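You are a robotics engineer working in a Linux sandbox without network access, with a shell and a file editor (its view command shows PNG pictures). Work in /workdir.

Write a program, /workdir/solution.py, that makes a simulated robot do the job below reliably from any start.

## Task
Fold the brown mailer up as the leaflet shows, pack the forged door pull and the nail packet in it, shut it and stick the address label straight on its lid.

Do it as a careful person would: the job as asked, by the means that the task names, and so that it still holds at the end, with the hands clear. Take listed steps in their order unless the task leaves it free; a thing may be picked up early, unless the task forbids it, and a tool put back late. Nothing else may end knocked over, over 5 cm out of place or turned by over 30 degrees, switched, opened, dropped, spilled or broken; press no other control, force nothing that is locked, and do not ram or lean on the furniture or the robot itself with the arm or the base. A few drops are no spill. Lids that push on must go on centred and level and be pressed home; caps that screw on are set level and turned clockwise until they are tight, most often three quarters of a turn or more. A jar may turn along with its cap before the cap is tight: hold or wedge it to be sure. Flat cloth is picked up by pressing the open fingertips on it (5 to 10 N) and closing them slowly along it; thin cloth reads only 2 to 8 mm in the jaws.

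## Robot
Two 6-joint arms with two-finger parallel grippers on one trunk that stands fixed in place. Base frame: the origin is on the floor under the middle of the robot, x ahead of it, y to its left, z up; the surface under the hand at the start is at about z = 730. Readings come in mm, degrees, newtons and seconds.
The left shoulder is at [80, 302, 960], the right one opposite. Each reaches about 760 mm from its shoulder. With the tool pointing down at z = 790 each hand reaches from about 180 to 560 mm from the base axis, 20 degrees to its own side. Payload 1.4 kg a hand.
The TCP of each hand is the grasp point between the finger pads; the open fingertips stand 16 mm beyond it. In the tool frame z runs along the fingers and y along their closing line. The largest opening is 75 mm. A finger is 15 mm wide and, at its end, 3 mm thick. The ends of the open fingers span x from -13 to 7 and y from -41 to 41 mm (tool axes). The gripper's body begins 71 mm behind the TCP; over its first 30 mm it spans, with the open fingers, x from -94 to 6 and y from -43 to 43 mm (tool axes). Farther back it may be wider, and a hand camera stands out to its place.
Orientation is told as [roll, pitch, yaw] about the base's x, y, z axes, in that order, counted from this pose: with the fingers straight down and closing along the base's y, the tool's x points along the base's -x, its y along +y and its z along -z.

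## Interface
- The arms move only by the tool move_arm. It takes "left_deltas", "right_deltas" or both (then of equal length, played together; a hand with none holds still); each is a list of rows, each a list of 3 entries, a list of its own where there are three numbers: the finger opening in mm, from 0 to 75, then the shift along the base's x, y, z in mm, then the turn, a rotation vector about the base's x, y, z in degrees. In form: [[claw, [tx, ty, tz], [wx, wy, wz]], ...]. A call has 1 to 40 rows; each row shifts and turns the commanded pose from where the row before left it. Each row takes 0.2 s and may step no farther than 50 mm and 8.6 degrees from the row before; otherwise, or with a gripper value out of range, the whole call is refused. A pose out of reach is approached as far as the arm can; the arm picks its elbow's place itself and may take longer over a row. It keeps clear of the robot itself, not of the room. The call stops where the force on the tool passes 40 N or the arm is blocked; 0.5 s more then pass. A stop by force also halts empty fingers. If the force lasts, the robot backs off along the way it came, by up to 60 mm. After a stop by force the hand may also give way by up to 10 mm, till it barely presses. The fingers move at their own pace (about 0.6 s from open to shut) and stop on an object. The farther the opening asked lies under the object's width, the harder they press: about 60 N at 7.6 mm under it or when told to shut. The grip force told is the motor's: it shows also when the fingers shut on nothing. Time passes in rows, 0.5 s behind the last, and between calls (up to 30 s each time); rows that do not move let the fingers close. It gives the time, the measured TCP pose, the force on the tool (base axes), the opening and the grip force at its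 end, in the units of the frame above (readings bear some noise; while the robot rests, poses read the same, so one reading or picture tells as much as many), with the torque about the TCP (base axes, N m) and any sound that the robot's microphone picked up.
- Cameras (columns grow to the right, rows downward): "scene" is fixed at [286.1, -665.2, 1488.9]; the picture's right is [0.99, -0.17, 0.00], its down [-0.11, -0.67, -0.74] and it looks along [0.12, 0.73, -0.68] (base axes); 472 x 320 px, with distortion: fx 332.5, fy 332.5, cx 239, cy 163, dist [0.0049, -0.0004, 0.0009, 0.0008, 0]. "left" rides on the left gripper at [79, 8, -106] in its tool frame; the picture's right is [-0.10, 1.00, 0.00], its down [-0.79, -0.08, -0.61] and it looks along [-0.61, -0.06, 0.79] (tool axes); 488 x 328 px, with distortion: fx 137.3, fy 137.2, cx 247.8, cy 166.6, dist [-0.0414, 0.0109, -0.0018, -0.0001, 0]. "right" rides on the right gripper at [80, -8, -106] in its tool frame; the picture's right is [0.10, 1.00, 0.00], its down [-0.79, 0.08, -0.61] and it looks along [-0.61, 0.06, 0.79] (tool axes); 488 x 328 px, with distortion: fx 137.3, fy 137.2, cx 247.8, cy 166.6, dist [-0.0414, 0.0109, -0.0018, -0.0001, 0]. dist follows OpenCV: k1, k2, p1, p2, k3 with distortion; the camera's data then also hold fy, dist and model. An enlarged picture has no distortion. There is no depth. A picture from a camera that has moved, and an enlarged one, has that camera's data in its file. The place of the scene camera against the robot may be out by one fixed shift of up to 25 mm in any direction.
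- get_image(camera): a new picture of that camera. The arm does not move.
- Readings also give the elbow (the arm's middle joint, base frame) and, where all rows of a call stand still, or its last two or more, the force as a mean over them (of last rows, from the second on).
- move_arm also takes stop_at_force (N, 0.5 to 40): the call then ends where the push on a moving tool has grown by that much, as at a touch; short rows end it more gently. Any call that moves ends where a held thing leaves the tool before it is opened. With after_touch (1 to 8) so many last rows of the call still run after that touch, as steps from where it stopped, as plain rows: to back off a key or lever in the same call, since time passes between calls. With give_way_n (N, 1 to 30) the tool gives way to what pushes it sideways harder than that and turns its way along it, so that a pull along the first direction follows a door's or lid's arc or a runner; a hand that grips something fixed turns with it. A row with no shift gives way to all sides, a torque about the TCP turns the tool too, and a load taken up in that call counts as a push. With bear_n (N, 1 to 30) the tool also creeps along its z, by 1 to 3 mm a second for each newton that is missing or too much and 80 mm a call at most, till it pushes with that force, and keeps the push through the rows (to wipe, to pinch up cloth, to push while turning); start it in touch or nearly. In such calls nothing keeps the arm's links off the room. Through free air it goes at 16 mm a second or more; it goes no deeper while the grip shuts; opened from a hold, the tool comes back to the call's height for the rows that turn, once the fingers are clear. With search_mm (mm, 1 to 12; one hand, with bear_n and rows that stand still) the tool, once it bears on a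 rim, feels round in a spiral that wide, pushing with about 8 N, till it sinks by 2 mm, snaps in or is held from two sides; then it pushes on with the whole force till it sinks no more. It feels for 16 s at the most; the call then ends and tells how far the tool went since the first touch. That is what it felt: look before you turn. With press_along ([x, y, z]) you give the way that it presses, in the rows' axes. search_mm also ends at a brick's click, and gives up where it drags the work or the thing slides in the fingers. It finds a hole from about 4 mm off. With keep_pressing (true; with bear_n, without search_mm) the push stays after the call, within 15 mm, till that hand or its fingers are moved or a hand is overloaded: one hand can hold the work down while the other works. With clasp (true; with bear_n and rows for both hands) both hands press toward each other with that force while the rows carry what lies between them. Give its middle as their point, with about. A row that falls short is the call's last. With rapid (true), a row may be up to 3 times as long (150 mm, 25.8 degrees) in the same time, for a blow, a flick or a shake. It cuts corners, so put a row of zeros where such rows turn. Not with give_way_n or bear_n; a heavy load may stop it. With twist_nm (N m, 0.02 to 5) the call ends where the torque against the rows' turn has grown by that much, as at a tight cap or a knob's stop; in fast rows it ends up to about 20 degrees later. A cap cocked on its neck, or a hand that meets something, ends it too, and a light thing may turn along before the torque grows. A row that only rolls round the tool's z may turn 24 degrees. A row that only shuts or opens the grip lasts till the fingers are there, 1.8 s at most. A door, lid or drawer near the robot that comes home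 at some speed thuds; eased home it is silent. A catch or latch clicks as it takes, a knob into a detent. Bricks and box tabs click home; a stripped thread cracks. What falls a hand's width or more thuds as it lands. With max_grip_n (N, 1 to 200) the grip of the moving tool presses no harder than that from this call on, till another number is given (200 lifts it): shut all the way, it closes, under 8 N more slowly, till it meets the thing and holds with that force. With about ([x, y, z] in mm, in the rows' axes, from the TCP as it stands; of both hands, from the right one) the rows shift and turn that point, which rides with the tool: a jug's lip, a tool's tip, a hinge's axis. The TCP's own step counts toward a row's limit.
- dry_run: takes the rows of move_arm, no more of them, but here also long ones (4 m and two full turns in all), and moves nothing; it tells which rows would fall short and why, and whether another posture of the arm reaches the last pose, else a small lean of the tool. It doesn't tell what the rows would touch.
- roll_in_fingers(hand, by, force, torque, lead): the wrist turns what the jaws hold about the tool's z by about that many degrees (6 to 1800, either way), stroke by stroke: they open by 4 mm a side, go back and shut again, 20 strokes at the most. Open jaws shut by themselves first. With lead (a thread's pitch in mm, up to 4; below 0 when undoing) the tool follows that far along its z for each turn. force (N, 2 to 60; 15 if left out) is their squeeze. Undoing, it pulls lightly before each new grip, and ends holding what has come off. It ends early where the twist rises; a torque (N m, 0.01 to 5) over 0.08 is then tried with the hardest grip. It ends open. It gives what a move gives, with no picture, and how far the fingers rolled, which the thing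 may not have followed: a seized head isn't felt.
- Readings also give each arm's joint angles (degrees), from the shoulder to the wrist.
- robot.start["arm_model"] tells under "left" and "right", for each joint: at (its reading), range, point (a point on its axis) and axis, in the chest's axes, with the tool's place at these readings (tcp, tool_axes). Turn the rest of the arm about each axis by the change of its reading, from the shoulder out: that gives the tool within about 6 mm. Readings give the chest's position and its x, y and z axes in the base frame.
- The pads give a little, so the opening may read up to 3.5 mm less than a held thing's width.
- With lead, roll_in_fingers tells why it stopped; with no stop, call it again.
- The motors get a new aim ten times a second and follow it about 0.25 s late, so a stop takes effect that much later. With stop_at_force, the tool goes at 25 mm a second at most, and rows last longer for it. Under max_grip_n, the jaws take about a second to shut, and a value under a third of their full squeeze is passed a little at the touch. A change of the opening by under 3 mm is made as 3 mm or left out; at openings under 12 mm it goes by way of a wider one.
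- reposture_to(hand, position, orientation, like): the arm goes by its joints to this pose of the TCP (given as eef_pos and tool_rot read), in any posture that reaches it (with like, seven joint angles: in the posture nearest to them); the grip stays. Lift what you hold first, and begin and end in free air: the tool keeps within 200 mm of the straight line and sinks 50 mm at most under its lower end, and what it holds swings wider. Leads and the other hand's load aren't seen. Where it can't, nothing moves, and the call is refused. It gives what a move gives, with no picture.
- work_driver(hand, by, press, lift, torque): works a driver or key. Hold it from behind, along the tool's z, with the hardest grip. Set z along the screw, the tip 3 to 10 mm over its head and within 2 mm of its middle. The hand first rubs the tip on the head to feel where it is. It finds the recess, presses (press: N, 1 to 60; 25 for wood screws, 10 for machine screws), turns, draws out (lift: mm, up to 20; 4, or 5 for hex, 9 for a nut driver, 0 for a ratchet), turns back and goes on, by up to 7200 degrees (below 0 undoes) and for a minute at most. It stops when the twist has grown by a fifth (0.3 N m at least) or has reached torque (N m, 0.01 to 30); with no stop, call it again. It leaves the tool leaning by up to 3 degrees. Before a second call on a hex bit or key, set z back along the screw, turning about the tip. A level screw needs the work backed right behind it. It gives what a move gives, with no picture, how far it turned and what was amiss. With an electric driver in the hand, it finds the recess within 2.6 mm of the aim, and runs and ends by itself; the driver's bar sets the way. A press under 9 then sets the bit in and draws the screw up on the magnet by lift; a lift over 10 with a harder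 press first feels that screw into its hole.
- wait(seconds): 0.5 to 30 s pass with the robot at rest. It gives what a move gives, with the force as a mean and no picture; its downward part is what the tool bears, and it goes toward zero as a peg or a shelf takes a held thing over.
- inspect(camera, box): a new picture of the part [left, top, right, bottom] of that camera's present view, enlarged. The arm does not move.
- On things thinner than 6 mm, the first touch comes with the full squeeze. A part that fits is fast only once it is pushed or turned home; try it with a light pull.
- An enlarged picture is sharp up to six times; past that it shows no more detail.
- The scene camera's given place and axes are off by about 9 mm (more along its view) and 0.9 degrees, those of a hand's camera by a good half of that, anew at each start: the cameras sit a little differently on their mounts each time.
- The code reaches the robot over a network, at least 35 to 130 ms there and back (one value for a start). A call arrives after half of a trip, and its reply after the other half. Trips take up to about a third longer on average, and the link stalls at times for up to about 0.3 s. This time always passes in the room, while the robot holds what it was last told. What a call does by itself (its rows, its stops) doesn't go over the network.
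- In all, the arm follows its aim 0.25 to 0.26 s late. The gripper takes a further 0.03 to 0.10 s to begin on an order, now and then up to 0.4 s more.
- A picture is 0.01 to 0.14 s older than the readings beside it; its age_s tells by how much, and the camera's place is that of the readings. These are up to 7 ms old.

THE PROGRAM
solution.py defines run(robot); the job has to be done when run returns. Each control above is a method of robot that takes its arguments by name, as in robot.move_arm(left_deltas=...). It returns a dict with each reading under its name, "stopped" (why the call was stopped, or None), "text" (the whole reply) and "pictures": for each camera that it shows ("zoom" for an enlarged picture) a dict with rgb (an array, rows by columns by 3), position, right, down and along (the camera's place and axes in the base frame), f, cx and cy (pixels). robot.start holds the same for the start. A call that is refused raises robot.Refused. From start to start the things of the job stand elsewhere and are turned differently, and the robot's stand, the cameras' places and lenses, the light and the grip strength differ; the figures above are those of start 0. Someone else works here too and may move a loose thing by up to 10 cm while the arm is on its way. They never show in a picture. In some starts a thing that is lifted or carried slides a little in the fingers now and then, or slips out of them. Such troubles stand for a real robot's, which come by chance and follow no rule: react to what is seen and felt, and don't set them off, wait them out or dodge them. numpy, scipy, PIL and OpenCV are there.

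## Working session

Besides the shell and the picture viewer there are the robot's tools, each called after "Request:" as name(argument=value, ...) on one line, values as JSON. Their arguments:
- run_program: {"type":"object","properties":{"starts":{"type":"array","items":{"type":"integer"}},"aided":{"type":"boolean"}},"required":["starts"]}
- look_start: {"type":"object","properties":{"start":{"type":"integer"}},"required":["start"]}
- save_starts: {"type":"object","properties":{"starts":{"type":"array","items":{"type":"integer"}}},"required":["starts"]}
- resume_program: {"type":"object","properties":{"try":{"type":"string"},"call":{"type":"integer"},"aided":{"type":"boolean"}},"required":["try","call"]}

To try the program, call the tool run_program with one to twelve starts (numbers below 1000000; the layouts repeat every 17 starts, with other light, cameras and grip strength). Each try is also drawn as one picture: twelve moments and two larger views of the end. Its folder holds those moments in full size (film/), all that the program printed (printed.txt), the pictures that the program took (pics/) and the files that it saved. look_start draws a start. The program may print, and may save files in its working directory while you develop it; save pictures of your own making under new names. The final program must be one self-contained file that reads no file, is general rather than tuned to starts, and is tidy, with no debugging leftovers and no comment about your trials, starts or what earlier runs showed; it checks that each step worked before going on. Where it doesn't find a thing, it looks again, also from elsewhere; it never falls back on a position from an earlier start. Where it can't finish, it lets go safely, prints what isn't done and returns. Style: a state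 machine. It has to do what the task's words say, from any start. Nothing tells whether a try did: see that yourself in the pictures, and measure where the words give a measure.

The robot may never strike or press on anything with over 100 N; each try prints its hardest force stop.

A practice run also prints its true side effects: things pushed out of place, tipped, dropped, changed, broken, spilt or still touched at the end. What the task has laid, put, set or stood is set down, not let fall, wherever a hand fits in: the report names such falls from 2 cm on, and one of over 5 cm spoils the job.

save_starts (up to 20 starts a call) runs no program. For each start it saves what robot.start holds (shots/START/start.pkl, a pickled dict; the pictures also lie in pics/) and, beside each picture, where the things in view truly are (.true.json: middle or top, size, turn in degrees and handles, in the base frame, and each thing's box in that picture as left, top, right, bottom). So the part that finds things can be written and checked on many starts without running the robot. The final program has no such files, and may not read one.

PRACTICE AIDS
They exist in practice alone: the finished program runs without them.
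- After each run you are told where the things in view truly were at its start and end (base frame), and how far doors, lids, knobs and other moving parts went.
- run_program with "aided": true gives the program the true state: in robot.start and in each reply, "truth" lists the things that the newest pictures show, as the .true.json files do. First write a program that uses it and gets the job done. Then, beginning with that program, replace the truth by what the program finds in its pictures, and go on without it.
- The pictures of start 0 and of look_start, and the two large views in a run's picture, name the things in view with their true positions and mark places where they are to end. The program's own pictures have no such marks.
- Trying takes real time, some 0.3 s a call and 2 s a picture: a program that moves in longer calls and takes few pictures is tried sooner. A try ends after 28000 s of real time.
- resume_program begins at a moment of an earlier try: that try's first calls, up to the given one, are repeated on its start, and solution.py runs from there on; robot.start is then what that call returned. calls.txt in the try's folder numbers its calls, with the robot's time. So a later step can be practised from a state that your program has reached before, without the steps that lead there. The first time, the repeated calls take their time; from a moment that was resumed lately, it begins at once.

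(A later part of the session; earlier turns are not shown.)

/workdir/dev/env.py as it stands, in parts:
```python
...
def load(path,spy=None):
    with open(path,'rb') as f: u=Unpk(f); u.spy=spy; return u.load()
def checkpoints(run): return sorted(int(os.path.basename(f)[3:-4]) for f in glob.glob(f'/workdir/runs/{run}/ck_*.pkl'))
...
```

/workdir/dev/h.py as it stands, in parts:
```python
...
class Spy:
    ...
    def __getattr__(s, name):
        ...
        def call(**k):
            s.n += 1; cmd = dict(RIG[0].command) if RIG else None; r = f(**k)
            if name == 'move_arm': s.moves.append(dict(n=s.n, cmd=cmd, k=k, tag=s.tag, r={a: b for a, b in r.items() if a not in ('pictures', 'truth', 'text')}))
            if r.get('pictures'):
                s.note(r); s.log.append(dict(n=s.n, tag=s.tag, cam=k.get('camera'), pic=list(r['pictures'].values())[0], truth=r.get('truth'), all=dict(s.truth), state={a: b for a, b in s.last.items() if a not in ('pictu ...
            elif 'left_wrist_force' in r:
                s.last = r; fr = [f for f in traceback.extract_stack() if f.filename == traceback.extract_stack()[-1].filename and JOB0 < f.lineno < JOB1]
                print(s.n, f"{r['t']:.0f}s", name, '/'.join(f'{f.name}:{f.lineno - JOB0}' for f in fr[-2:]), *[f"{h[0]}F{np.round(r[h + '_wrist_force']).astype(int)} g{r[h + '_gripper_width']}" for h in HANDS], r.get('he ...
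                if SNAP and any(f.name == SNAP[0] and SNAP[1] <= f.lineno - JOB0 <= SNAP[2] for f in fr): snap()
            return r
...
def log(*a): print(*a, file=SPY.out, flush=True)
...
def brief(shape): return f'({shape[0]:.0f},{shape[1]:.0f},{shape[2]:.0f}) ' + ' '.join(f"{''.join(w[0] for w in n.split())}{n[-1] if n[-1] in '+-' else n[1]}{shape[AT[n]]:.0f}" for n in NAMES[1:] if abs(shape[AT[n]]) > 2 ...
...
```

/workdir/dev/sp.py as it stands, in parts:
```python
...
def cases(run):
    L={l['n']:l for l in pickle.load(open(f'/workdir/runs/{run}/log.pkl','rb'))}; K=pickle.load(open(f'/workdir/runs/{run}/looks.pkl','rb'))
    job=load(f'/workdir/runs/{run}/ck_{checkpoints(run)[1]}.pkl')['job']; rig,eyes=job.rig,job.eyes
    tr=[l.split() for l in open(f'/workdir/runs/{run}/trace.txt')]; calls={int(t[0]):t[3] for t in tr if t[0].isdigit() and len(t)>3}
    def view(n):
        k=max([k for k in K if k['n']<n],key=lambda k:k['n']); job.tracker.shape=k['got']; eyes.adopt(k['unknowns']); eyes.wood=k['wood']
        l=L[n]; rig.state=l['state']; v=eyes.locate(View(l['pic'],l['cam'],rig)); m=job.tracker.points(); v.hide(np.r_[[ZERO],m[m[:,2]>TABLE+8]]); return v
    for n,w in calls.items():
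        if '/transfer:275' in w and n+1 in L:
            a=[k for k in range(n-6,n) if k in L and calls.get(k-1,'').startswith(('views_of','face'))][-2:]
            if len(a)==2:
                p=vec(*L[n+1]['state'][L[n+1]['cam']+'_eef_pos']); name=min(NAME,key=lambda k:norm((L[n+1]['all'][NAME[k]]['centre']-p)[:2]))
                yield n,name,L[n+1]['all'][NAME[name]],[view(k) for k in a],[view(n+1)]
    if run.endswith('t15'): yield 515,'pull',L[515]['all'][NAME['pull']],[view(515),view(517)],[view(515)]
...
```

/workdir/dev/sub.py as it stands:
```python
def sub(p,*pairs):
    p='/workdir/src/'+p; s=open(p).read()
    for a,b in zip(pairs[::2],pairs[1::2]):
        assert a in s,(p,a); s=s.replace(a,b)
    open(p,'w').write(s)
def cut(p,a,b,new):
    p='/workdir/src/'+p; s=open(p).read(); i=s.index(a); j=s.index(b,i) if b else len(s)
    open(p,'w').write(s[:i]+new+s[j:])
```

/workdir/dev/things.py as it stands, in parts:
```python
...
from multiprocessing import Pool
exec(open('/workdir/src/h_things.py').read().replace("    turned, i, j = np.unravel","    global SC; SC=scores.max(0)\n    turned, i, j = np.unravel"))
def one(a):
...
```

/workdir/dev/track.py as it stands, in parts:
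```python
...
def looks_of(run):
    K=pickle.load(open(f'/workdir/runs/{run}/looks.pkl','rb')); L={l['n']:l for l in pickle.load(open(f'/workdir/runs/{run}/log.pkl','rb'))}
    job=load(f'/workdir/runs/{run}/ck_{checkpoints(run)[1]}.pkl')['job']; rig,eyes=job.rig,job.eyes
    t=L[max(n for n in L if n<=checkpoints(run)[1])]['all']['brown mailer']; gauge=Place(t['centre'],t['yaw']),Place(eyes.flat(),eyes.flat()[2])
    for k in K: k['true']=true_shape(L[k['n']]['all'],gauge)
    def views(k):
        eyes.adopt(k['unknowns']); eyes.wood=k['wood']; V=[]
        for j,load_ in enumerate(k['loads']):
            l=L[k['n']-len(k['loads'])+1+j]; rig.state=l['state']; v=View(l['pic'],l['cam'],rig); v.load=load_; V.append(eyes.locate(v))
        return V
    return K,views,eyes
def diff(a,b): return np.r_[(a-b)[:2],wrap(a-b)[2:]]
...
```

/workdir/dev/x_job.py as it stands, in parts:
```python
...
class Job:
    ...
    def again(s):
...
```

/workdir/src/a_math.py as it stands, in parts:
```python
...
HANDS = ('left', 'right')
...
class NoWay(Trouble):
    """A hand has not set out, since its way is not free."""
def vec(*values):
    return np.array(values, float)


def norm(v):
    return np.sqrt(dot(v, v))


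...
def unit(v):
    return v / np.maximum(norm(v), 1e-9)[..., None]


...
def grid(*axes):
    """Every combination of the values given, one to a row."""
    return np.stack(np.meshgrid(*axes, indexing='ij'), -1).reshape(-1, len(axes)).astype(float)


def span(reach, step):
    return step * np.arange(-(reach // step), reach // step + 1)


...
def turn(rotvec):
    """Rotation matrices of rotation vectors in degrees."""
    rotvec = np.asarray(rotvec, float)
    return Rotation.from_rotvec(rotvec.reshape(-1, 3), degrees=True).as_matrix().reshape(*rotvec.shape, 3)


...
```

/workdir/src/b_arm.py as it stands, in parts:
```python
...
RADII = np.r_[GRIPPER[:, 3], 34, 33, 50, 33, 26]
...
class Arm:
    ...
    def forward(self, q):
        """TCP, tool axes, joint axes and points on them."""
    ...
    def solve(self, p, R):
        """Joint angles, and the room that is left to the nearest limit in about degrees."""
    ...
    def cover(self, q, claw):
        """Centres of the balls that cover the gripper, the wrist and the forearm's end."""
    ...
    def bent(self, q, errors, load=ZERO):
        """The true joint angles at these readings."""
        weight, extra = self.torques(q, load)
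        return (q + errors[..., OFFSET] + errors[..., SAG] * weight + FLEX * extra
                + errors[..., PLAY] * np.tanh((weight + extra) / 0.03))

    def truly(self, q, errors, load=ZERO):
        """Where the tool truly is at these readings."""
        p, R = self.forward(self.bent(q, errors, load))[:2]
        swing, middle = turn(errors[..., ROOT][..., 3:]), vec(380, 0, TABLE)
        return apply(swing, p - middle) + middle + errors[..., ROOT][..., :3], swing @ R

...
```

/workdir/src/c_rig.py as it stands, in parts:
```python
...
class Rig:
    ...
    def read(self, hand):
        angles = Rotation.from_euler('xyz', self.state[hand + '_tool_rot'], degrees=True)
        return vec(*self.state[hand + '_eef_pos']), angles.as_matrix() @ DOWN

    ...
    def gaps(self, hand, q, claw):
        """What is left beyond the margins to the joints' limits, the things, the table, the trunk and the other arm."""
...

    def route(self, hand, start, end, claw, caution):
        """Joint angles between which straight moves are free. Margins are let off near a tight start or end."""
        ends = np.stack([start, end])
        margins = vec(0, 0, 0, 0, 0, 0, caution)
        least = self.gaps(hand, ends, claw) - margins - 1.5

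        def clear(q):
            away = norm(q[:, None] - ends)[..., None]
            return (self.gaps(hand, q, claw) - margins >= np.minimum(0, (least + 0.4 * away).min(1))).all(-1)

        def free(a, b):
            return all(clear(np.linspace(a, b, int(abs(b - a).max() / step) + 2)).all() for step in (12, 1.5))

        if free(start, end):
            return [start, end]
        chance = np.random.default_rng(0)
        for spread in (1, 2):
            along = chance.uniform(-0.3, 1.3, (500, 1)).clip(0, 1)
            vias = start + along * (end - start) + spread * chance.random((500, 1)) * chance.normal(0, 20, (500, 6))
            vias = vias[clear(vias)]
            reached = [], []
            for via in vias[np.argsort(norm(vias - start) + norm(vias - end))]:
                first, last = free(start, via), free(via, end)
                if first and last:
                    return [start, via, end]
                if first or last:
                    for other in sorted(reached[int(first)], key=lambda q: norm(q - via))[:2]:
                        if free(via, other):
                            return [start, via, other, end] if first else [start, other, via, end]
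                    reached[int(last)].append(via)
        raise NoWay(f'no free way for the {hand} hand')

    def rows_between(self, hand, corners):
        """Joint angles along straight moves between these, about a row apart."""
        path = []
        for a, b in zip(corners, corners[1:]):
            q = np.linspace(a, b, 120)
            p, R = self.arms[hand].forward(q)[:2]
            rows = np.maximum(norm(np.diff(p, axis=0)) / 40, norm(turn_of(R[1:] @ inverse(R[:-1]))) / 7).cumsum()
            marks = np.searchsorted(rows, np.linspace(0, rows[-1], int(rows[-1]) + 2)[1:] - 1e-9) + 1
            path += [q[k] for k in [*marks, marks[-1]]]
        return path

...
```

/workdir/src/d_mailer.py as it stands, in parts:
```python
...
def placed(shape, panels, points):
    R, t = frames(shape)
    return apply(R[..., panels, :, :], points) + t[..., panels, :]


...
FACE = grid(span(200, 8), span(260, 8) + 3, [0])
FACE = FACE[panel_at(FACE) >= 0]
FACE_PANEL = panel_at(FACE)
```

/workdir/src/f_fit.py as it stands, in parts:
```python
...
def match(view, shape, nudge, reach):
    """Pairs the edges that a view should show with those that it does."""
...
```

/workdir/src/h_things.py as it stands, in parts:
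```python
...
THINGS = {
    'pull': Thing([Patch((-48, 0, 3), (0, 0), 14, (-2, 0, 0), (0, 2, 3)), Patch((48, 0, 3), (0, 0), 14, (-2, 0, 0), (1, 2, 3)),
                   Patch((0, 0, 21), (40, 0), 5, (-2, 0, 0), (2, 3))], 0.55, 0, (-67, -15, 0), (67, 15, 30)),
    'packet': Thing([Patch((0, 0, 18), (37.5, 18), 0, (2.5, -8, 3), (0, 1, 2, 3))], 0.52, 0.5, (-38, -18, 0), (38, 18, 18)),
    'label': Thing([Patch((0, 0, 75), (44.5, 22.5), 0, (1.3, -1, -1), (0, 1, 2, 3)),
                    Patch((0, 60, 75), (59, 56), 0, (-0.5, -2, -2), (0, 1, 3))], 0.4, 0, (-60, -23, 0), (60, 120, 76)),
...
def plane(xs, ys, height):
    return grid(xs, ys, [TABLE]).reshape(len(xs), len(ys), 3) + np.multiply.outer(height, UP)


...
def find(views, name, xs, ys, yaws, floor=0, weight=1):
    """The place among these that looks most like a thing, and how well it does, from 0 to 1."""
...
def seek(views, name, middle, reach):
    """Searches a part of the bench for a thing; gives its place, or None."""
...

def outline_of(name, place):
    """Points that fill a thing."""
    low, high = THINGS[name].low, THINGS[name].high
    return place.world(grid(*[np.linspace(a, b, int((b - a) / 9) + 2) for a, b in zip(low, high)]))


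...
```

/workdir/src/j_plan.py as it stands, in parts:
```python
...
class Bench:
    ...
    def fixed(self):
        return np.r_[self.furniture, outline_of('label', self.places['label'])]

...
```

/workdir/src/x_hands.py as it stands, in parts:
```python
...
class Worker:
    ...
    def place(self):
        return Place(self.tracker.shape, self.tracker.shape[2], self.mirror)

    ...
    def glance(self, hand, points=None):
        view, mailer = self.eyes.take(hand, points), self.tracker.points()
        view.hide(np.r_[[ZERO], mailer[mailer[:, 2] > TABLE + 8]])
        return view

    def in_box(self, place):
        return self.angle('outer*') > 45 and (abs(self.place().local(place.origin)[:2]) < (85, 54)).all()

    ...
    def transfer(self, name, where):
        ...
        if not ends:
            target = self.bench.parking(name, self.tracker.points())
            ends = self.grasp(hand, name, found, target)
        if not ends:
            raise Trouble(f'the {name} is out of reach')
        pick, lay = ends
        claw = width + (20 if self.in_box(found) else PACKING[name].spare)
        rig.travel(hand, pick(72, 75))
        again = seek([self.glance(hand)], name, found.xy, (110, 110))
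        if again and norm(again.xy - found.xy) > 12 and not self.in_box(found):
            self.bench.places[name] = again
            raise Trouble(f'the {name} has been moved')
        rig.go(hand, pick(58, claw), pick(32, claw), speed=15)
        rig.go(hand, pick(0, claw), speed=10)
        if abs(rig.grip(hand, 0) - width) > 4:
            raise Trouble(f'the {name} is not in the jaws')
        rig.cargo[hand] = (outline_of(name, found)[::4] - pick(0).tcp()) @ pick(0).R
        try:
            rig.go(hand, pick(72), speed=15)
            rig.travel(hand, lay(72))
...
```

View /workdir/v/m.png

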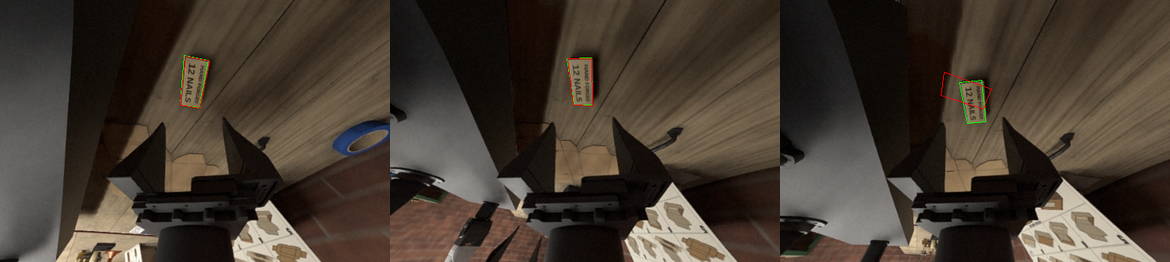

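```bash
cd /workdir; export OMP_NUM_THREADS=1; cat > /tmp/e.py <<'E'
exec(open('/workdir/dev/sub.py').read())
sub('h_things.py', "def outline_of(", '''def has_moved(views, name, place):
    """Whether a thing is seen clearly better somewhere else than where it was."""
    xs, ys = (at + span(111, 3) for at in place.xy)
    there = norm(plane(xs, ys, 0)[..., :2] - place.xy) < 10
    best = find(views, name, xs, ys, np.arange(0, 180, 7.5))[1]
    return best > max(THINGS[name].least, find(views, name, xs, ys, place.yaw + span(8, 4), weight=there)[1] + 0.1)


def outline_of(''')
sub('x_hands.py', '''        again = seek([self.glance(hand)], name, found.xy, (110, 110))
        if again and norm(again.xy - found.xy) > 12 and not self.in_box(found):
            self.bench.places[name] = again
''', '''        if self.attempt < 3 and not self.in_box(found) and has_moved([self.glance(hand)], name, found):
''')
E
python3 /tmp/e.py; sed -n '/== pack/,$p' runs/097_start34/trace.txt | sed -E 's/ fr[0-9]+.*ERR/ ERR/; s/move_arm //' | cut -c1-130 | head -36;  sed -n 121,170p src/x_hands.py
```

```text
== pack @504 cpu 243
506 1007s watch:69/face:78 lF[ 1 -1 -4] g40.0 rF[ 0  1 -2] g74.9  
508 1012s watch:69/face:78 lF[-7 -2  0] g74.9 rF[ 1  2 -1] g74.9  
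#511 watch (426,100,-87) ERR [ 0.8  0.2 -0.1] 0.80 
512 1028s carry:164/retire:190 lF[ 1 -1 -3] g74.9 rF[ 1  2 -1] g74.9  
513 1030s take_wall:193/approach:182 lF[ 2  0 -2] g74.9 rF[-5 -6  0] g43.9  
514 1031s carry:165/take_wall:194 lF[ 1  0 -2] g74.9 rF[-6 -8  1] g43.9  
515 1032s carry:165/take_wall:195 lF[ 0  1 -2] g74.9 rF[-4 -6  3] g43.9  
516 1034s carry:165/take_wall:196 lF[ 1  1 -2] g74.9 rF[6 7 2] g2.2  
517 1036s station:116/carry:166 lF[ 1  0 -1] g74.9 rF[3 5 4] g2.2  
518 1037s carry:169/leave_wall:200 lF[ 1  0 -2] g74.9 rF[2 4 3] g2.2  
519 1038s carry:169/leave_wall:201 lF[ 1  0 -1] g74.9 rF[2 2 0] g40.0  
520 1039s carry:169/leave_wall:202 lF[1 0 0] g74.9 rF[ 0  1 -2] g40.0  
521 1041s watch:69/face:78 lF[ 1  2 -1] g74.9 rF[ 1  1 -1] g74.9  
523 1045s watch:69/face:78 lF[-7  1 -2] g74.9 rF[ 1  1 -1] g74.9  
#526 watch (377,40,-90) ERR [1.  0.1 0.5] 0.79 
527 1057s views_of:208/face:78 lF[1 0 1] g74.9 rF[ 1  1 -1] g74.9  
529 1060s views_of:208/face:78 lF[ 6  4 -1] g74.9 rF[1 1 0] g74.9  
531 1066s transfer:279/retire:190 lF[ 4  2 -2] g74.9 rF[ 0 -1  2] g74.9  
grasp [  0. 180.  10.   0.] 13.216950283786844
532 1069s pack:554/transfer:290 lF[-6 -4  0] g74.9 rF[0 1 2] g74.9  
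534 1072s pack:554/transfer:295 lF[0 0 2] g60.1 rF[1 0 0] g74.9  
535 1074s pack:554/transfer:296 lF[0 0 3] g60.1 rF[-1  1  0] g74.9  
536 1075s pack:554/transfer:297 lF[-7 -3  2] g35.3 rF[0 0 0] g74.9  
537 1077s pack:554/transfer:301 lF[ 1  0 -4] g35.3 rF[0 1 0] g74.9  
538 1094s pack:554/transfer:302 lF[-5  6  3] g35.3 rF[0 0 0] g74.9  
539 1096s pack:554/transfer:303 lF[-1  0  4] g35.3 rF[-1  1  0] g74.9  
540 1098s transfer:304/set_down:318 lF[-2  1  7] g35.3 rF[-1  2  0] g74.9  
541 1099s transfer:304/set_down:323 lF[-4  6  1] g48.2 rF[-1  1  0] g74.9  
542 1101s transfer:304/set_down:324 lF[ 1 -1 -3] g48.2 rF[-1  1  0] g74.9  
543 1102s views_of:208/face:78 lF[ 4 -6 -1] g74.9 rF[-2  0  0] g74.9  
545 1105s views_of:208/face:78 lF[0 1 1] g74.9 rF[0 1 0] g74.9  
boxed packet [ 4.4 13.5  0. ] -0.2803388573142911 0.79 [-106.7 -253.     9. ]
== pack @546 cpu 282
547 1112s watch:69/face:78 lF[ 4 -3  2] g74.9 rF[-1  0  1] g74.9  
549 1116s watch:69/face:78 lF[ 3 -3  1] g74.9 rF[1 0 3] g74.9  
    def drag(self, path):
        """Slides the flat blank along as much of a path as two fingertips can take it."""
        rig = self.rig
        points = carried(path, np.c_[DRAG_POINTS, np.full(len(DRAG_POINTS), TABLE + 2)])
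        things, axes, leeway, balls = cKDTree(self.bench.points()), {}, {}, {}
        for hand, arm in rig.arms.items():
            axes[hand] = Rz(azimuth(arm.shoulder - points)) @ Place(ZERO, 0).goal(ZERO, lean=(4, 0)).R
            leeway[hand], balls[hand] = posture(arm, points - axes[hand] @ vec(1, 0, 16), axes[hand], 0)
            leeway[hand] = np.min([leeway[hand] - 5, clearance(things, balls[hand], RADII) - 6,
                                   points[..., 0] - self.bench.edge - 5], 0)
        spread = norm(DRAG_POINTS[:, None] - DRAG_POINTS)
        worst = np.minimum.accumulate(np.minimum(np.minimum(leeway['left'][:, :, None], leeway['right'][:, None]),
                                                 apart(balls['left'][:, :, None], balls['right'][:, None]) - 14))
        count = (worst > 0).sum(0) * (spread > 150)
        pair = np.unravel_index((count + worst[-1].clip(0, 10) / 20 + spread.clip(0, 270) / 300).argmax(), count.shape)
        if count[pair] < 2:
            raise Trouble('no hold on the blank')
        ways = {h: [Goal(p, R, 0, vec(1, 0, 16), ZERO) for p, R in zip(points[:count[pair], k], axes[h][:, k])]
                for h, k in zip(HANDS, pair)}
        self.approach({h: way[0].shifted(50 * UP) for h, way in ways.items()})
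        rig.press({h: way[0] for h, way in ways.items()}, 17)
        rig.move({h: [b._replace(push=10 * unit(b.p - a.p) + rig.goal[h].push) for a, b in zip(way, way[1:])]
                  for h, way in ways.items()}, speed=10)
        rig.move({h: [way[-1].shifted(z * UP) for z in (6, 50)] for h, way in ways.items()})
        self.tracker.shape[:3] = path[0] + 0.88 * (path[count[pair] - 1] - path[0])

    def carry(self, path):
        """Takes the box by its front wall along as much of a path as one hand can."""
        rig, things = self.rig, cKDTree(self.bench.points())
        z, claw = (28, 34) if self.packed else (14, 44)
        grips = [dict(x=x, lean=lean, cam=cam, wall=self.angle('front'))
                 for x in (0, -30, 30) for lean in (10, -10, 25, -25) for cam in (0, 180)]
        origin, choices = Place(ZERO, 0), []
        for hand, arm in rig.arms.items():
            low, high = ([posture(arm, *poses_at(path, [clamp(origin, height, **grip) for grip in grips]))
                          for height in (z, 85)])
            leeway = np.minimum(low[0], clearance(things, low[1], RADII) - 8)
            worst = np.minimum(np.minimum.accumulate(leeway), np.minimum(high[0], high[0][0]))
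            choices += [(k + min(worst[k, g], 12) / 13 - g / 300, hand, grips[g], k) for k, g in np.argwhere(worst > 2)]
        _, hand, grip, last = max(choices, key=lambda choice: choice[0], default=(0, None, None, 0))
        if not last:
            raise Trouble('no hold on the box')
        places = [Place(place, place[2]) for place in path[:last + 1]]
        self.retire(OTHER[hand])
        self.take_wall(hand, places[0], z, claw, **grip)
        rig.go(hand, *[clamp(P, z, **grip).shifted(3 * UP) for P in places], clamp(places[-1], z, **grip),
               speed=15, spin=5)
        self.tracker.shape[:3] = path[last]
        self.leave_wall(hand, places[-1], z, claw, **grip)
```

```bash
cd /workdir; export OMP_NUM_THREADS=1; cat > dev/gp.py <<'E'
"""python3 dev/gp.py RUN CK lo hi : least gap of commanded rows to the mailer as at checkpoint CK's last look before lo"""
exec(open('/workdir/dev/env.py').read())
run,ck,lo,hi=sys.argv[1],*map(int,sys.argv[2:5])
job=load(f'/workdir/runs/{run}/ck_{ck}.pkl')['job']; rig=job.rig
K=[k for k in pickle.load(open(f'/workdir/runs/{run}/looks.pkl','rb')) if k['n']<=lo][-1]; tree=cKDTree(placed(K['true'],FACE_PANEL,FACE)); other=cKDTree(job.bench.fixed())
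for m in pickle.load(open(f'/workdir/runs/{run}/moves.pkl','rb')):
    if lo<=m['n']<=hi:
        for h in HANDS:
            rows=m['k'].get(h+'_deltas')
            if not rows: continue
            p,R=m['cmd'][h]; arm=rig.arms[h]; Q=[]
            for c,d,w in rows: p,R=p+d,turn(vec(*w))@R; Q.append(arm.solve(p,R)[0])
            Q=np.array(Q); T=arm.bent(Q,arm.errors); B=arm.cover(T,rows[-1][0]); g=tree.query(B)[0]-RADII; i,j=np.unravel_index(g.argmin(),g.shape)
            P=arm.forward(T)[3]; fore=np.linspace(P[:,2],P[:,3],8); 
            print(m['n'],h,len(rows),'gap',round(g.min()),'row',i,'ball',j,B[i,j].round(),'forearm',round(tree.query(fore)[0].min()),'fixed',round((other.query(B)[0]-RADII).min()),'dq',abs(np.diff(Q,axis=0)).max().round() if len(Q)>1 else 0,'end miss',round(norm(vec(*m['r'][h+'_eef_pos'])-p)),m['r'].get('heard',''))
E
python3 dev/gp.py 097_start34 504 527 542; python3 - <<'E'
import pickle
for l in pickle.load(open('/workdir/runs/097_start34/log.pkl','rb')):
    if 523<l['n']<547: print(l['n'],l['cam'],l['all']['brown mailer']['centre'],'brown mailer' in [t['name'] for t in l['truth']],end='; ')
E
```

```text
527 left 15 gap 58 row 0 ball 5 [394. 125. 976.] forearm 302 fixed 244 dq 5.0 end miss 3 
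529 left 11 gap 276 row 7 ball 9 [374. 437. 909.] forearm 407 fixed 293 dq 6.0 end miss 3 
531 right 18 gap 69 row 0 ball 5 [398. -43. 993.] forearm 327 fixed 154 dq 7.0 end miss 1 
532 left 12 gap 277 row 0 ball 9 [383. 441. 903.] forearm 405 fixed 292 dq 7.0 end miss 3 
534 left 4 gap 317 row 1 ball 8 [392. 491. 855.] forearm 389 fixed 280 dq 2.0 end miss 4 
535 left 4 gap 317 row 1 ball 8 [392. 491. 813.] forearm 379 fixed 270 dq 1.0 end miss 2 
536 left 2 gap 325 row 0 ball 13 [411. 492. 826.] forearm 379 fixed 270 dq 0.0 end miss 2 
537 left 6 gap 325 row 2 ball 13 [412. 491. 865.] forearm 383 fixed 274 dq 2.0 end miss 7 
538 left 29 gap 12 row 25 ball 12 [397. -22. 912.] forearm 151 fixed 192 dq 7.0 end miss 3 
539 left 7 gap 7 row 6 ball 4 [375. -39. 808.] forearm 100 fixed 157 dq 1.0 end miss 3 
540 left 4 gap -4 row 3 ball 4 [374. -39. 796.] forearm 93 fixed 151 dq 0.0 end miss 5 
541 left 2 gap -10 row 0 ball 9 [351. -40. 790.] forearm 93 fixed 151 dq 0.0 end miss 2 
542 left 6 gap 3 row 0 ball 9 [351. -40. 804.] forearm 101 fixed 158 dq 2.0 end miss 5 
524 left [385.0, 40.0, 731.0] True; 525 right [385.0, 40.0, 731.0] True; 526 scene [385.0, 40.0, 731.0] True; 528 left [385.0, 40.0, 731.0] True; 530 left [385.0, 40.0, 731.0] True; 533 left [385.0, 40.0, 731.0] True; 544 left [542.0, -189.0, 791.0] True; 546 left [542.0, -189.0, 791.0] True; 
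```

```bash
cd /workdir; ls runs/097_start34/film | tr '\n' ' '; grep -E "^53[7-9]|^54[0-2]" runs/097_start34/calls.txt | cut -c1-200; ./pv 097_start34 3 0.75 526 544 546 553; python3 - <<'E'
import pickle
for m in pickle.load(open('/workdir/runs/097_start34/moves.pkl','rb')):
    if 537<=m['n']<=542: print(m['n'],{k:v for k,v in m['r'].items() if k in('t','left_eef_pos','heard','stopped','left_moment') or 'out of' in k or 'sound' in k}, len(m['k']['left_deltas']))
E
```

```text
00_0s.png 01_36s.png 02_86s.png 03_164s.png 04_225s.png 05_351s.png 06_489s.png 07_768s.png 08_897s.png 09_1057s.png 10_1179s.png 11_1247s.png 537 1076.8 s move_arm
538 1094.4 s move_arm
539 1096.3 s move_arm
540 1097.7 s move_arm
541 1098.9 s move_arm
542 1100.7 s move_arm
537 {'stopped': None, 't': 1076.8, 'left_eef_pos': [363.5, 528.6, 823.0], 'left_moment': [-0.05, -0.13, -0.1]} 6
538 {'stopped': None, 't': 1094.4, 'left_eef_pos': [396.1, 26.1, 836.3], 'left_moment': [-0.38, -0.02, -0.2]} 29
539 {'stopped': None, 't': 1096.3, 'left_eef_pos': [392.3, 31.4, 771.6], 'left_moment': [-0.22, 0.02, -0.15]} 7
540 {'stopped': None, 't': 1097.7, 'left_eef_pos': [391.0, 34.4, 762.6], 'left_moment': [0.17, 0.2, 0.03]} 4
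541 {'stopped': None, 't': 1098.9, 'left_eef_pos': [391.9, 34.4, 759.4], 'left_moment': [0.02, 0.09, -0.05]} 2
542 {'stopped': None, 't': 1100.7, 'left_eef_pos': [394.8, 32.7, 835.8], 'left_moment': [-0.05, 0.02, -0.06]} 6
```

View /workdir/v/m.png

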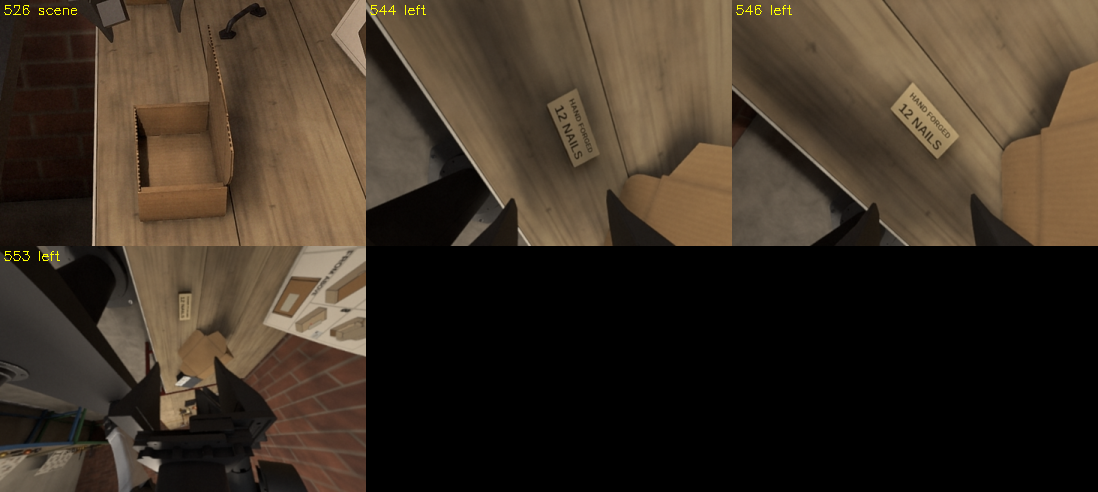

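```bash
cd /workdir; export OMP_NUM_THREADS=1; cat > /tmp/t.py <<'E'
exec(open('/workdir/dev/env.py').read())
run='097_start34'
job=load(f'/workdir/runs/{run}/ck_504.pkl')['job']; rig=job.rig
K=[k for k in pickle.load(open(f'/workdir/runs/{run}/looks.pkl','rb')) if k['n']<=530][-1]; pts=placed(K['true'],FACE_PANEL,FACE); tree=cKDTree(pts); print(brief(K['true']),'|',brief(K['got']))
m=[m for m in pickle.load(open(f'/workdir/runs/{run}/moves.pkl','rb')) if m['n']==538][0]; h='left'
p,R=m['cmd'][h]; arm=rig.arms[h]
for i,(c,d,w) in enumerate(m['k']['left_deltas']):
    p,R=p+d,turn(vec(*w))@R; q=arm.solve(p,R)[0]; T=arm.bent(q,arm.errors); B=arm.cover(T,36); dd,ii=tree.query(B); g=dd-RADII; j=g.argmin(); t,A=arm.truly(q,arm.errors)
    cg=tree.query(t+grid((-38,0,38),(-18,18),(2,20))@A.T)[0].min()
    if i>=9 and i<27: print(i,t.round(),q.round(),'gap',round(g[j]),j,pts[ii[j]].round(),'cargo',round(cg))
E
python3 /tmp/t.py
```

```text
(377,40,-90) fr90 ba90 tu10 fe+90 be+90 o+90 t+80 i+99 fe-90 be-90 o-90 t-80 i-99 | (378,40,-90) fr90 ba90 tu11 fe+90 be+90 o+90 t+87 i+92 fe-90 be-90 o-90 t-87 i-92
9 [329. 237. 936.] [15. 24. 89. 80. 92. -4.] gap 88 9 [425. 112. 912.] cargo 106
10 [336. 218. 926.] [18. 25. 88. 77. 90. -9.] gap 66 9 [423. 104. 920.] cargo 89
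11 [338. 200. 919.] [ 21.  27.  88.  76.  89. -12.] gap 50 9 [421.  96. 927.] cargo 74
12 [337. 181. 911.] [ 24.  28.  88.  75.  87. -16.] gap 38 4 [423. 104. 920.] cargo 63
13 [336. 162. 903.] [ 27.  29.  87.  74.  86. -20.] gap 20 4 [421.  96. 927.] cargo 61
14 [333. 143. 896.] [ 31.  30.  87.  72.  84. -23.] gap 16 4 [421.  96. 927.] cargo 62
15 [329. 123. 888.] [ 34.  32.  87.  71.  83. -27.] gap 21 14 [421.  64. 927.] cargo 69
16 [323. 104. 880.] [ 37.  33.  86.  70.  81. -30.] gap 25 14 [421.  40. 927.] cargo 74
17 [317.  84. 871.] [ 40.  34.  86.  68.  80. -34.] gap 34 14 [421.  16. 927.] cargo 66
18 [308.  64. 863.] [ 43.  35.  85.  67.  79. -38.] gap 47 14 [421.  -8. 927.] cargo 61
19 [299.  47. 856.] [ 46.  36.  85.  66.  77. -41.] gap 57 20 [421. -16. 927.] cargo 53
20 [299.  47. 856.] [ 46.  36.  85.  66.  77. -41.] gap 57 20 [421. -16. 927.] cargo 53
21 [320.  48. 846.] [ 46.  38.  84.  63.  85. -39.] gap 50 12 [421.  -0. 927.] cargo 46
22 [340.  46. 839.] [ 47.  40.  83.  60.  91. -38.] gap 39 12 [421.  -0. 927.] cargo 40
23 [359.  43. 833.] [ 48.  42.  81.  57.  97. -37.] gap 29 12 [421.  -8. 927.] cargo 37
24 [378.  39. 830.] [ 49.  43.  80.  54. 103. -35.] gap 20 12 [423. -16. 920.] cargo 30
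25 [395.  36. 828.] [ 49.  45.  79.  51. 109. -34.] gap 11 2 [430.  16. 864.] cargo 10
26 [395.  36. 828.] [ 49.  45.  79.  51. 109. -34.] gap 11 2 [430.  16. 864.] cargo 10
```

```bash
cd /workdir; export OMP_NUM_THREADS=1; cat > dev/gq.py <<'E'
"""travel calls that pass near the mailer away from their ends"""
exec(open('/workdir/dev/env.py').read())
import re
from collections import defaultdict
S=defaultdict(list)
for run in sys.argv[1:]:
    job=load(f'/workdir/runs/{run}/ck_{checkpoints(run)[1]}.pkl')['job']; rig=job.rig; KK=pickle.load(open(f'/workdir/runs/{run}/looks.pkl','rb'))
    where={int(l.split()[0]):re.sub(r':\d+','',l.split()[3]) for l in open(f'/workdir/runs/{run}/trace.txt') if re.match(r'\d+ \d+s move_arm',l)}
    for m in pickle.load(open(f'/workdir/runs/{run}/moves.pkl','rb')):
        hs=[h for h in HANDS if m['k'].get(h+'_deltas')]; K=[k for k in KK if k['n']<=m['n']]
        if len(hs)!=1 or not K: continue
        h=hs[0]; rows=m['k'][h+'_deltas']
        if len(rows)<6 or max(norm(vec(*r[1])) for r in rows[-2:])>0.5 or max(norm(vec(*r[1])) for r in rows)<8: continue
        nxt=[k for k in KK if k['n']>m['n']]; w=where.get(m['n'],'')
        shape=nxt[0]['true'] if nxt and w.startswith('watch') else K[-1]['true']; tree=cKDTree(placed(shape,FACE_PANEL,FACE))
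        p,R=m['cmd'][h]; arm=rig.arms[h]; Q=[arm.solve(p,R)[0]]
        for c,d,w_ in rows: p,R=p+d,turn(vec(*w_))@R; Q.append(arm.solve(p,R)[0])
        Q=np.array(Q); B=arm.cover(arm.bent(Q,arm.errors),rows[-1][0]); g=(tree.query(B)[0]-RADII).min(1); far=np.minimum(norm(B-B[0]).max(1),norm(B-B[-1]).max(1))
        S[m['tag']+':'+w].append((g[far>40].min(initial=99),g[0],g[-1]))
for k,v in S.items():
    v=np.array(v)
    if v.min()<22: print(k,len(v),'mid',np.sort(v[:,0])[:6].round().astype(int),'start',np.percentile(v[:,1],[0,50]).round().astype(int),'end',np.percentile(v[:,2],[0,50]).round().astype(int))
E
python3 dev/gq.py 097_start{18,37,21,27,28,46,30,34,36,41,31}
```

```text
raise_lid:watch/face 22 mid [38 42 44 45 46 48] start [-1 25] end [ 64 173]
back_wall:watch/face 22 mid [30 57 58 60 61 61] start [22 60] end [ 39 132]
ears:take_wall/approach 44 mid [20 21 23 23 25 27] start [ 39 104] end [29 36]
ears:watch/face 110 mid [14 17 18 19 24 24] start [20 43] end [ 42 123]
pack:watch/face 69 mid [19 23 24 24 24 24] start [15 48] end [26 90]
pack:take_wall/approach 8 mid [20 28 56 71 74 78] start [ 35 114] end [30 38]
pack:views_of/face 46 mid [19 19 20 22 24 24] start [-8 66] end [22 59]
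pack:pack/transfer 26 mid [21 22 22 22 24 24] start [ 43 178] end [12 38]
wing:watch/face 65 mid [14 18 18 19 19 21] start [24 47] end [58 87]
wing:step/wing 20 mid [12 14 14 16 16 17] start [ 78 108] end [30 37]
tuck:watch/face 40 mid [ 9 12 13 13 14 16] start [23 38] end [61 82]
shut:watch/face 48 mid [ 8  8 11 18 19 19] start [-3 35] end [45 78]
shut:steer_in/approach 15 mid [18 20 22 22 22 22] start [55 69] end [13 22]
shut:shut/steer_in 15 mid [22 46 52 54 57 58] start [ 66 126] end [ 7 23]
stick_label:stick_label/retire 3 mid [22 32 50] start [13 18] end [401 405]
```

```bash
cd /workdir; export OMP_NUM_THREADS=1; cat > /tmp/e.py <<'E'
exec(open('/workdir/dev/sub.py').read())
cut('c_rig.py', "    def route(", "    def rows_between(", '''    def route(self, hand, start, end, claw, caution):
        """Joint angles between which straight moves are free, with room to spare round the things if that can be had.
        `caution` is added to the margin from the other arm."""
        arm, chance = self.arms[hand], np.random.default_rng(0)
        p, R = arm.forward(np.stack([start, end]))[:2]
        steps = np.outer((45, 90), unit(np.delete(grid(*[span(1, 1)] * 3), 13, 0))).reshape(-1, 3)
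        porches = np.concatenate(arm.solve(p[:, None] + steps, R[:, None] + np.zeros((len(steps), 3, 3)))[0])
        for spare, growth, spread in ((16, 1.2, 20), (7, 0.7, 30), (0, 0.4, 20), (0, 0.4, 40)):
            along = chance.uniform(-0.3, 1.3, (400, 1)).clip(0, 1)
            vias = start + along * (end - start) + chance.random((400, 1)) * chance.normal(0, spread, (400, 6))
            margins, growths = vec(0, spare, spare, 0, 0, 0, caution), vec(0.4, growth, growth, *[0.4] * 4)
            corners = self.detour(hand, start, end, claw, np.r_[porches, vias], margins, growths)
            if corners:
                return corners
        raise NoWay(f'no free way for the {hand} hand')

    def detour(self, hand, start, end, claw, vias, margins, growths):
        """A free way over two of these vias at most, or None. From a tight start or end the gaps need only grow
        by so many millimetres a degree."""
        ends = np.stack([start, end])
        least = self.gaps(hand, ends, claw) - margins - 1.5

        def clear(q):
            away = norm(q[:, None] - ends)[..., None]
            return (self.gaps(hand, q, claw) - margins >= np.minimum(0, (least + growths * away).min(1))).all(-1)

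        def free(a, b):
            return all(clear(np.linspace(a, b, int(abs(b - a).max() / step) + 2)).all() for step in (12, 1.5))

        if free(start, end):
            return [start, end]
        vias, reached = vias[clear(vias)], ([], [])
        for via in vias[np.argsort(norm(vias - start) + norm(vias - end))]:
            first, last = free(start, via), free(via, end)
            if first and last:
                return [start, via, end]
            if first or last:
                for other in sorted(reached[int(first)], key=lambda q: norm(q - via))[:2]:
                    if free(via, other):
                        return [start, via, other, end] if first else [start, other, via, end]
                reached[int(last)].append(via)
        return None

''')
E
python3 /tmp/e.py; cat > dev/gr.py <<'E'
"""replans the travels of a run"""
exec(open('/workdir/dev/env.py').read())
out=[]
for run in sys.argv[1:]:
    job=load(f'/workdir/runs/{run}/ck_{checkpoints(run)[1]}.pkl')['job']; rig=job.rig; KK=pickle.load(open(f'/workdir/runs/{run}/looks.pkl','rb')); M=pickle.load(open(f'/workdir/runs/{run}/moves.pkl','rb'))
    for a,m in zip(M,M[1:]):
        hs=[h for h in HANDS if m['k'].get(h+'_deltas')]; K=[k for k in KK if k['n']<=m['n']]
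        if len(hs)!=1 or not K or m['tag'] not in('pack','wing','tuck','shut','ears'): continue
        h=hs[0]; rows=m['k'][h+'_deltas']
        if len(rows)<6 or max(norm(vec(*r[1])) for r in rows[-2:])>0.5 or max(norm(vec(*r[1])) for r in rows)<8: continue
        tree=cKDTree(placed(K[-1]['got'],FACE_PANEL,FACE)); rig.obstacles=cKDTree(np.r_[tree.data,job.bench.fixed()]); rig.state=a['r']
        p,R=m['cmd'][h]; arm=rig.arms[h]; Q=[arm.solve(p,R)[0]]; claw=rows[-1][0]
        for c,d,w_ in rows: p,R=p+d,turn(vec(*w_))@R; Q.append(arm.solve(p,R)[0])
        def mid(Q):
            B=arm.cover(arm.bent(np.array(Q),arm.errors),claw); g=(tree.query(B)[0]-RADII).min(1); far=np.minimum(norm(B-B[0]).max(1),norm(B-B[-1]).max(1)); return g[far>40].min(initial=99)
        t=time.time()
        try: N=[Q[0]]+rig.rows_between(h,rig.route(h,Q[0],Q[-1],claw,0))
        except NoWay: print('noway',m['n']); continue
        out.append((mid(Q),mid(N),len(Q)-2,len(N),time.time()-t))
        if out[-1][1]<22 or m['n']==538: print(run,m['n'],m['tag'],np.round(out[-1]))
o=np.array(out); print(len(o),np.percentile(o,[0,5,15,50],axis=0).round().T[:2],o[:,2:].sum(0),o[:,4].max())
E
python3 dev/gr.py 097_start34 097_start18 097_start31
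```

```text
097_start34 538 pack [24. 37. 28. 32.  7.]
097_start31 778 shut [15. 17. 14. 15.  0.]
182 [[ 2. 18. 26. 58.]
 [17. 36. 38. 59.]] [2454.  2529.   100.6] 8.465822219848633
```

```bash
cd /workdir && ls && wc -l src/*.py && cat sh && ./sh 097_start31 | head -150
```

```text
b
dev
final
mk
mont.py
old
pics
pv
rect.py
runs
sh
shots
solution.py
src
start0
tr
v
   148 src/a_math.py
   135 src/b_arm.py
   239 src/c_rig.py
    91 src/d_mailer.py
    69 src/e_view.py
   153 src/f_fit.py
   190 src/g_eyes.py
   124 src/h_things.py
   190 src/i_poses.py
   167 src/j_plan.py
    86 src/k_track.py
   323 src/x_hands.py
   483 src/y_job.py
    16 src/z_run.py
  2414 total
#!/bin/bash
# ./sh RUN : compact trace of the shut state
awk '/== shut/{f=1} /== take_label/{f=0} f' runs/$1/trace.txt | grep -E "^#|bend|TROUBLE" | sed -E 's/ fr[0-9]+ ba[0-9]+//; s/ fe\+.*ERR/ ERR/; s/ flap//; s/ +/ /g; s/\[ /[/g' | tail -n +${2:-1} | tr '\n' ';'; echo
#712 watch (440,131,-92) li-5 tu54 ERR [-0.9 0.9 0.5] 0.78 ;#715 watch (440,131,-92) li-5 tu54 ERR [-0.8 1.1 0.5] 0.77 ;#731 watch (363,70,-92) li-5 tu54 ERR [0.2 0.6 0.7] 0.77 ;#741 steer_in (363,70,-92) li53 tu62 ERR [-0. 2.4 0.7] 0.61 ;#755 steer_in (363,70,-92) li64 tu92 ERR [-0. 1.2 0.4] 0.64 ;#759 steer_in (363,70,-92) li65 tu95 ERR [0.2 1. 1.1] 0.47 lid:25 tuck:-12 BAD;#763 steer_in (363,70,-92) li65 tu95 ERR [0.2 1.3 0.8] 0.51 ;bend 7;#781 watch (363,70,-92) li53 tu46 ERR [0.3 1.4 1.1] 0.64 ;TROUBLE shut Trouble('the lid does not stay shut');#790 watch (363,70,-92) li53 tu46 ERR [0.5 0.2 1.1] 0.66 ;#798 steer_in (364,71,-92) li57 tu51 ERR [0.2 1.9 1. ] 0.57 ;#813 steer_in (364,71,-92) li72 tu56 ERR [0. 2.5 0.6] 0.54 ;#817 steer_in (364,71,-92) li71 tu56 ERR [-0.1 2.1 0.7] 0.57 ;#821 steer_in (364,71,-92) li70 tu56 ERR [0. 1.8 0.6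] 0.60 ;bend 7;TROUBLE shut Trouble('the tuck does not bend in');#831 watch (345,71,-88) li53 tu56 ERR [0.4 0.6 0.9] 0.74 ;#837 steer_in (346,72,-88) li56 tu56 ERR [0.4 0.2 0.7] 0.61 ;#851 steer_in (346,72,-88) li72 tu56 ERR [-0.2 0.9 1.3] 0.54 ;#855 steer_in (346,72,-88) li72 tu56 ERR [-0. 1.3 1.1] 0.56 ;#859 steer_in (346,72,-88) li70 tu56 ERR [0.2 1.4 0.8] 0.60 ;bend 7;TROUBLE shut Trouble('the tuck does not bend in');#869 watch (344,72,-87) li53 tu56 ERR [-0.5 1.2 0.8] 0.69 ;#876 steer_in (345,73,-87) li56 tu56 ERR [0. 1. 0.3] 0.56 ;#890 steer_in (345,73,-87) li72 tu56 ERR [-0.3 2. 0.1] 0.59 ;#894 steer_in (345,73,-87) li71 tu56 ERR [-0.4 1.4 0.2] 0.57 ;#898 steer_in (345,73,-87) li71 tu56 ERR [-0.4 1.6 0.3] 0.55 ;bend 7;TROUBLE shut Trouble('the tuck does not bend in');#909 watch (342,73,-87) li53 tu56 ERR [0.4 1. 1.1] 0.73 ;#917 steer_in (343,74,-87) li56 tu56 ERR [0.3 1.9 0.5] 0.60 ;#932 steer_in (343,74,-87) li74 tu56 ERR [0.2 1. 0.6] 0.57 ;#936 steer_in (343,74,-87) li68 tu56 ERR [0.2 1.4 0.7] 0.62 ;#940 steer_in (343,74,-87) li65 tu56 ERR [-0.1 1.2 1. ] 0.60 ;bend 7;TROUBLE shut Trouble('the tuck does not bend in');
```

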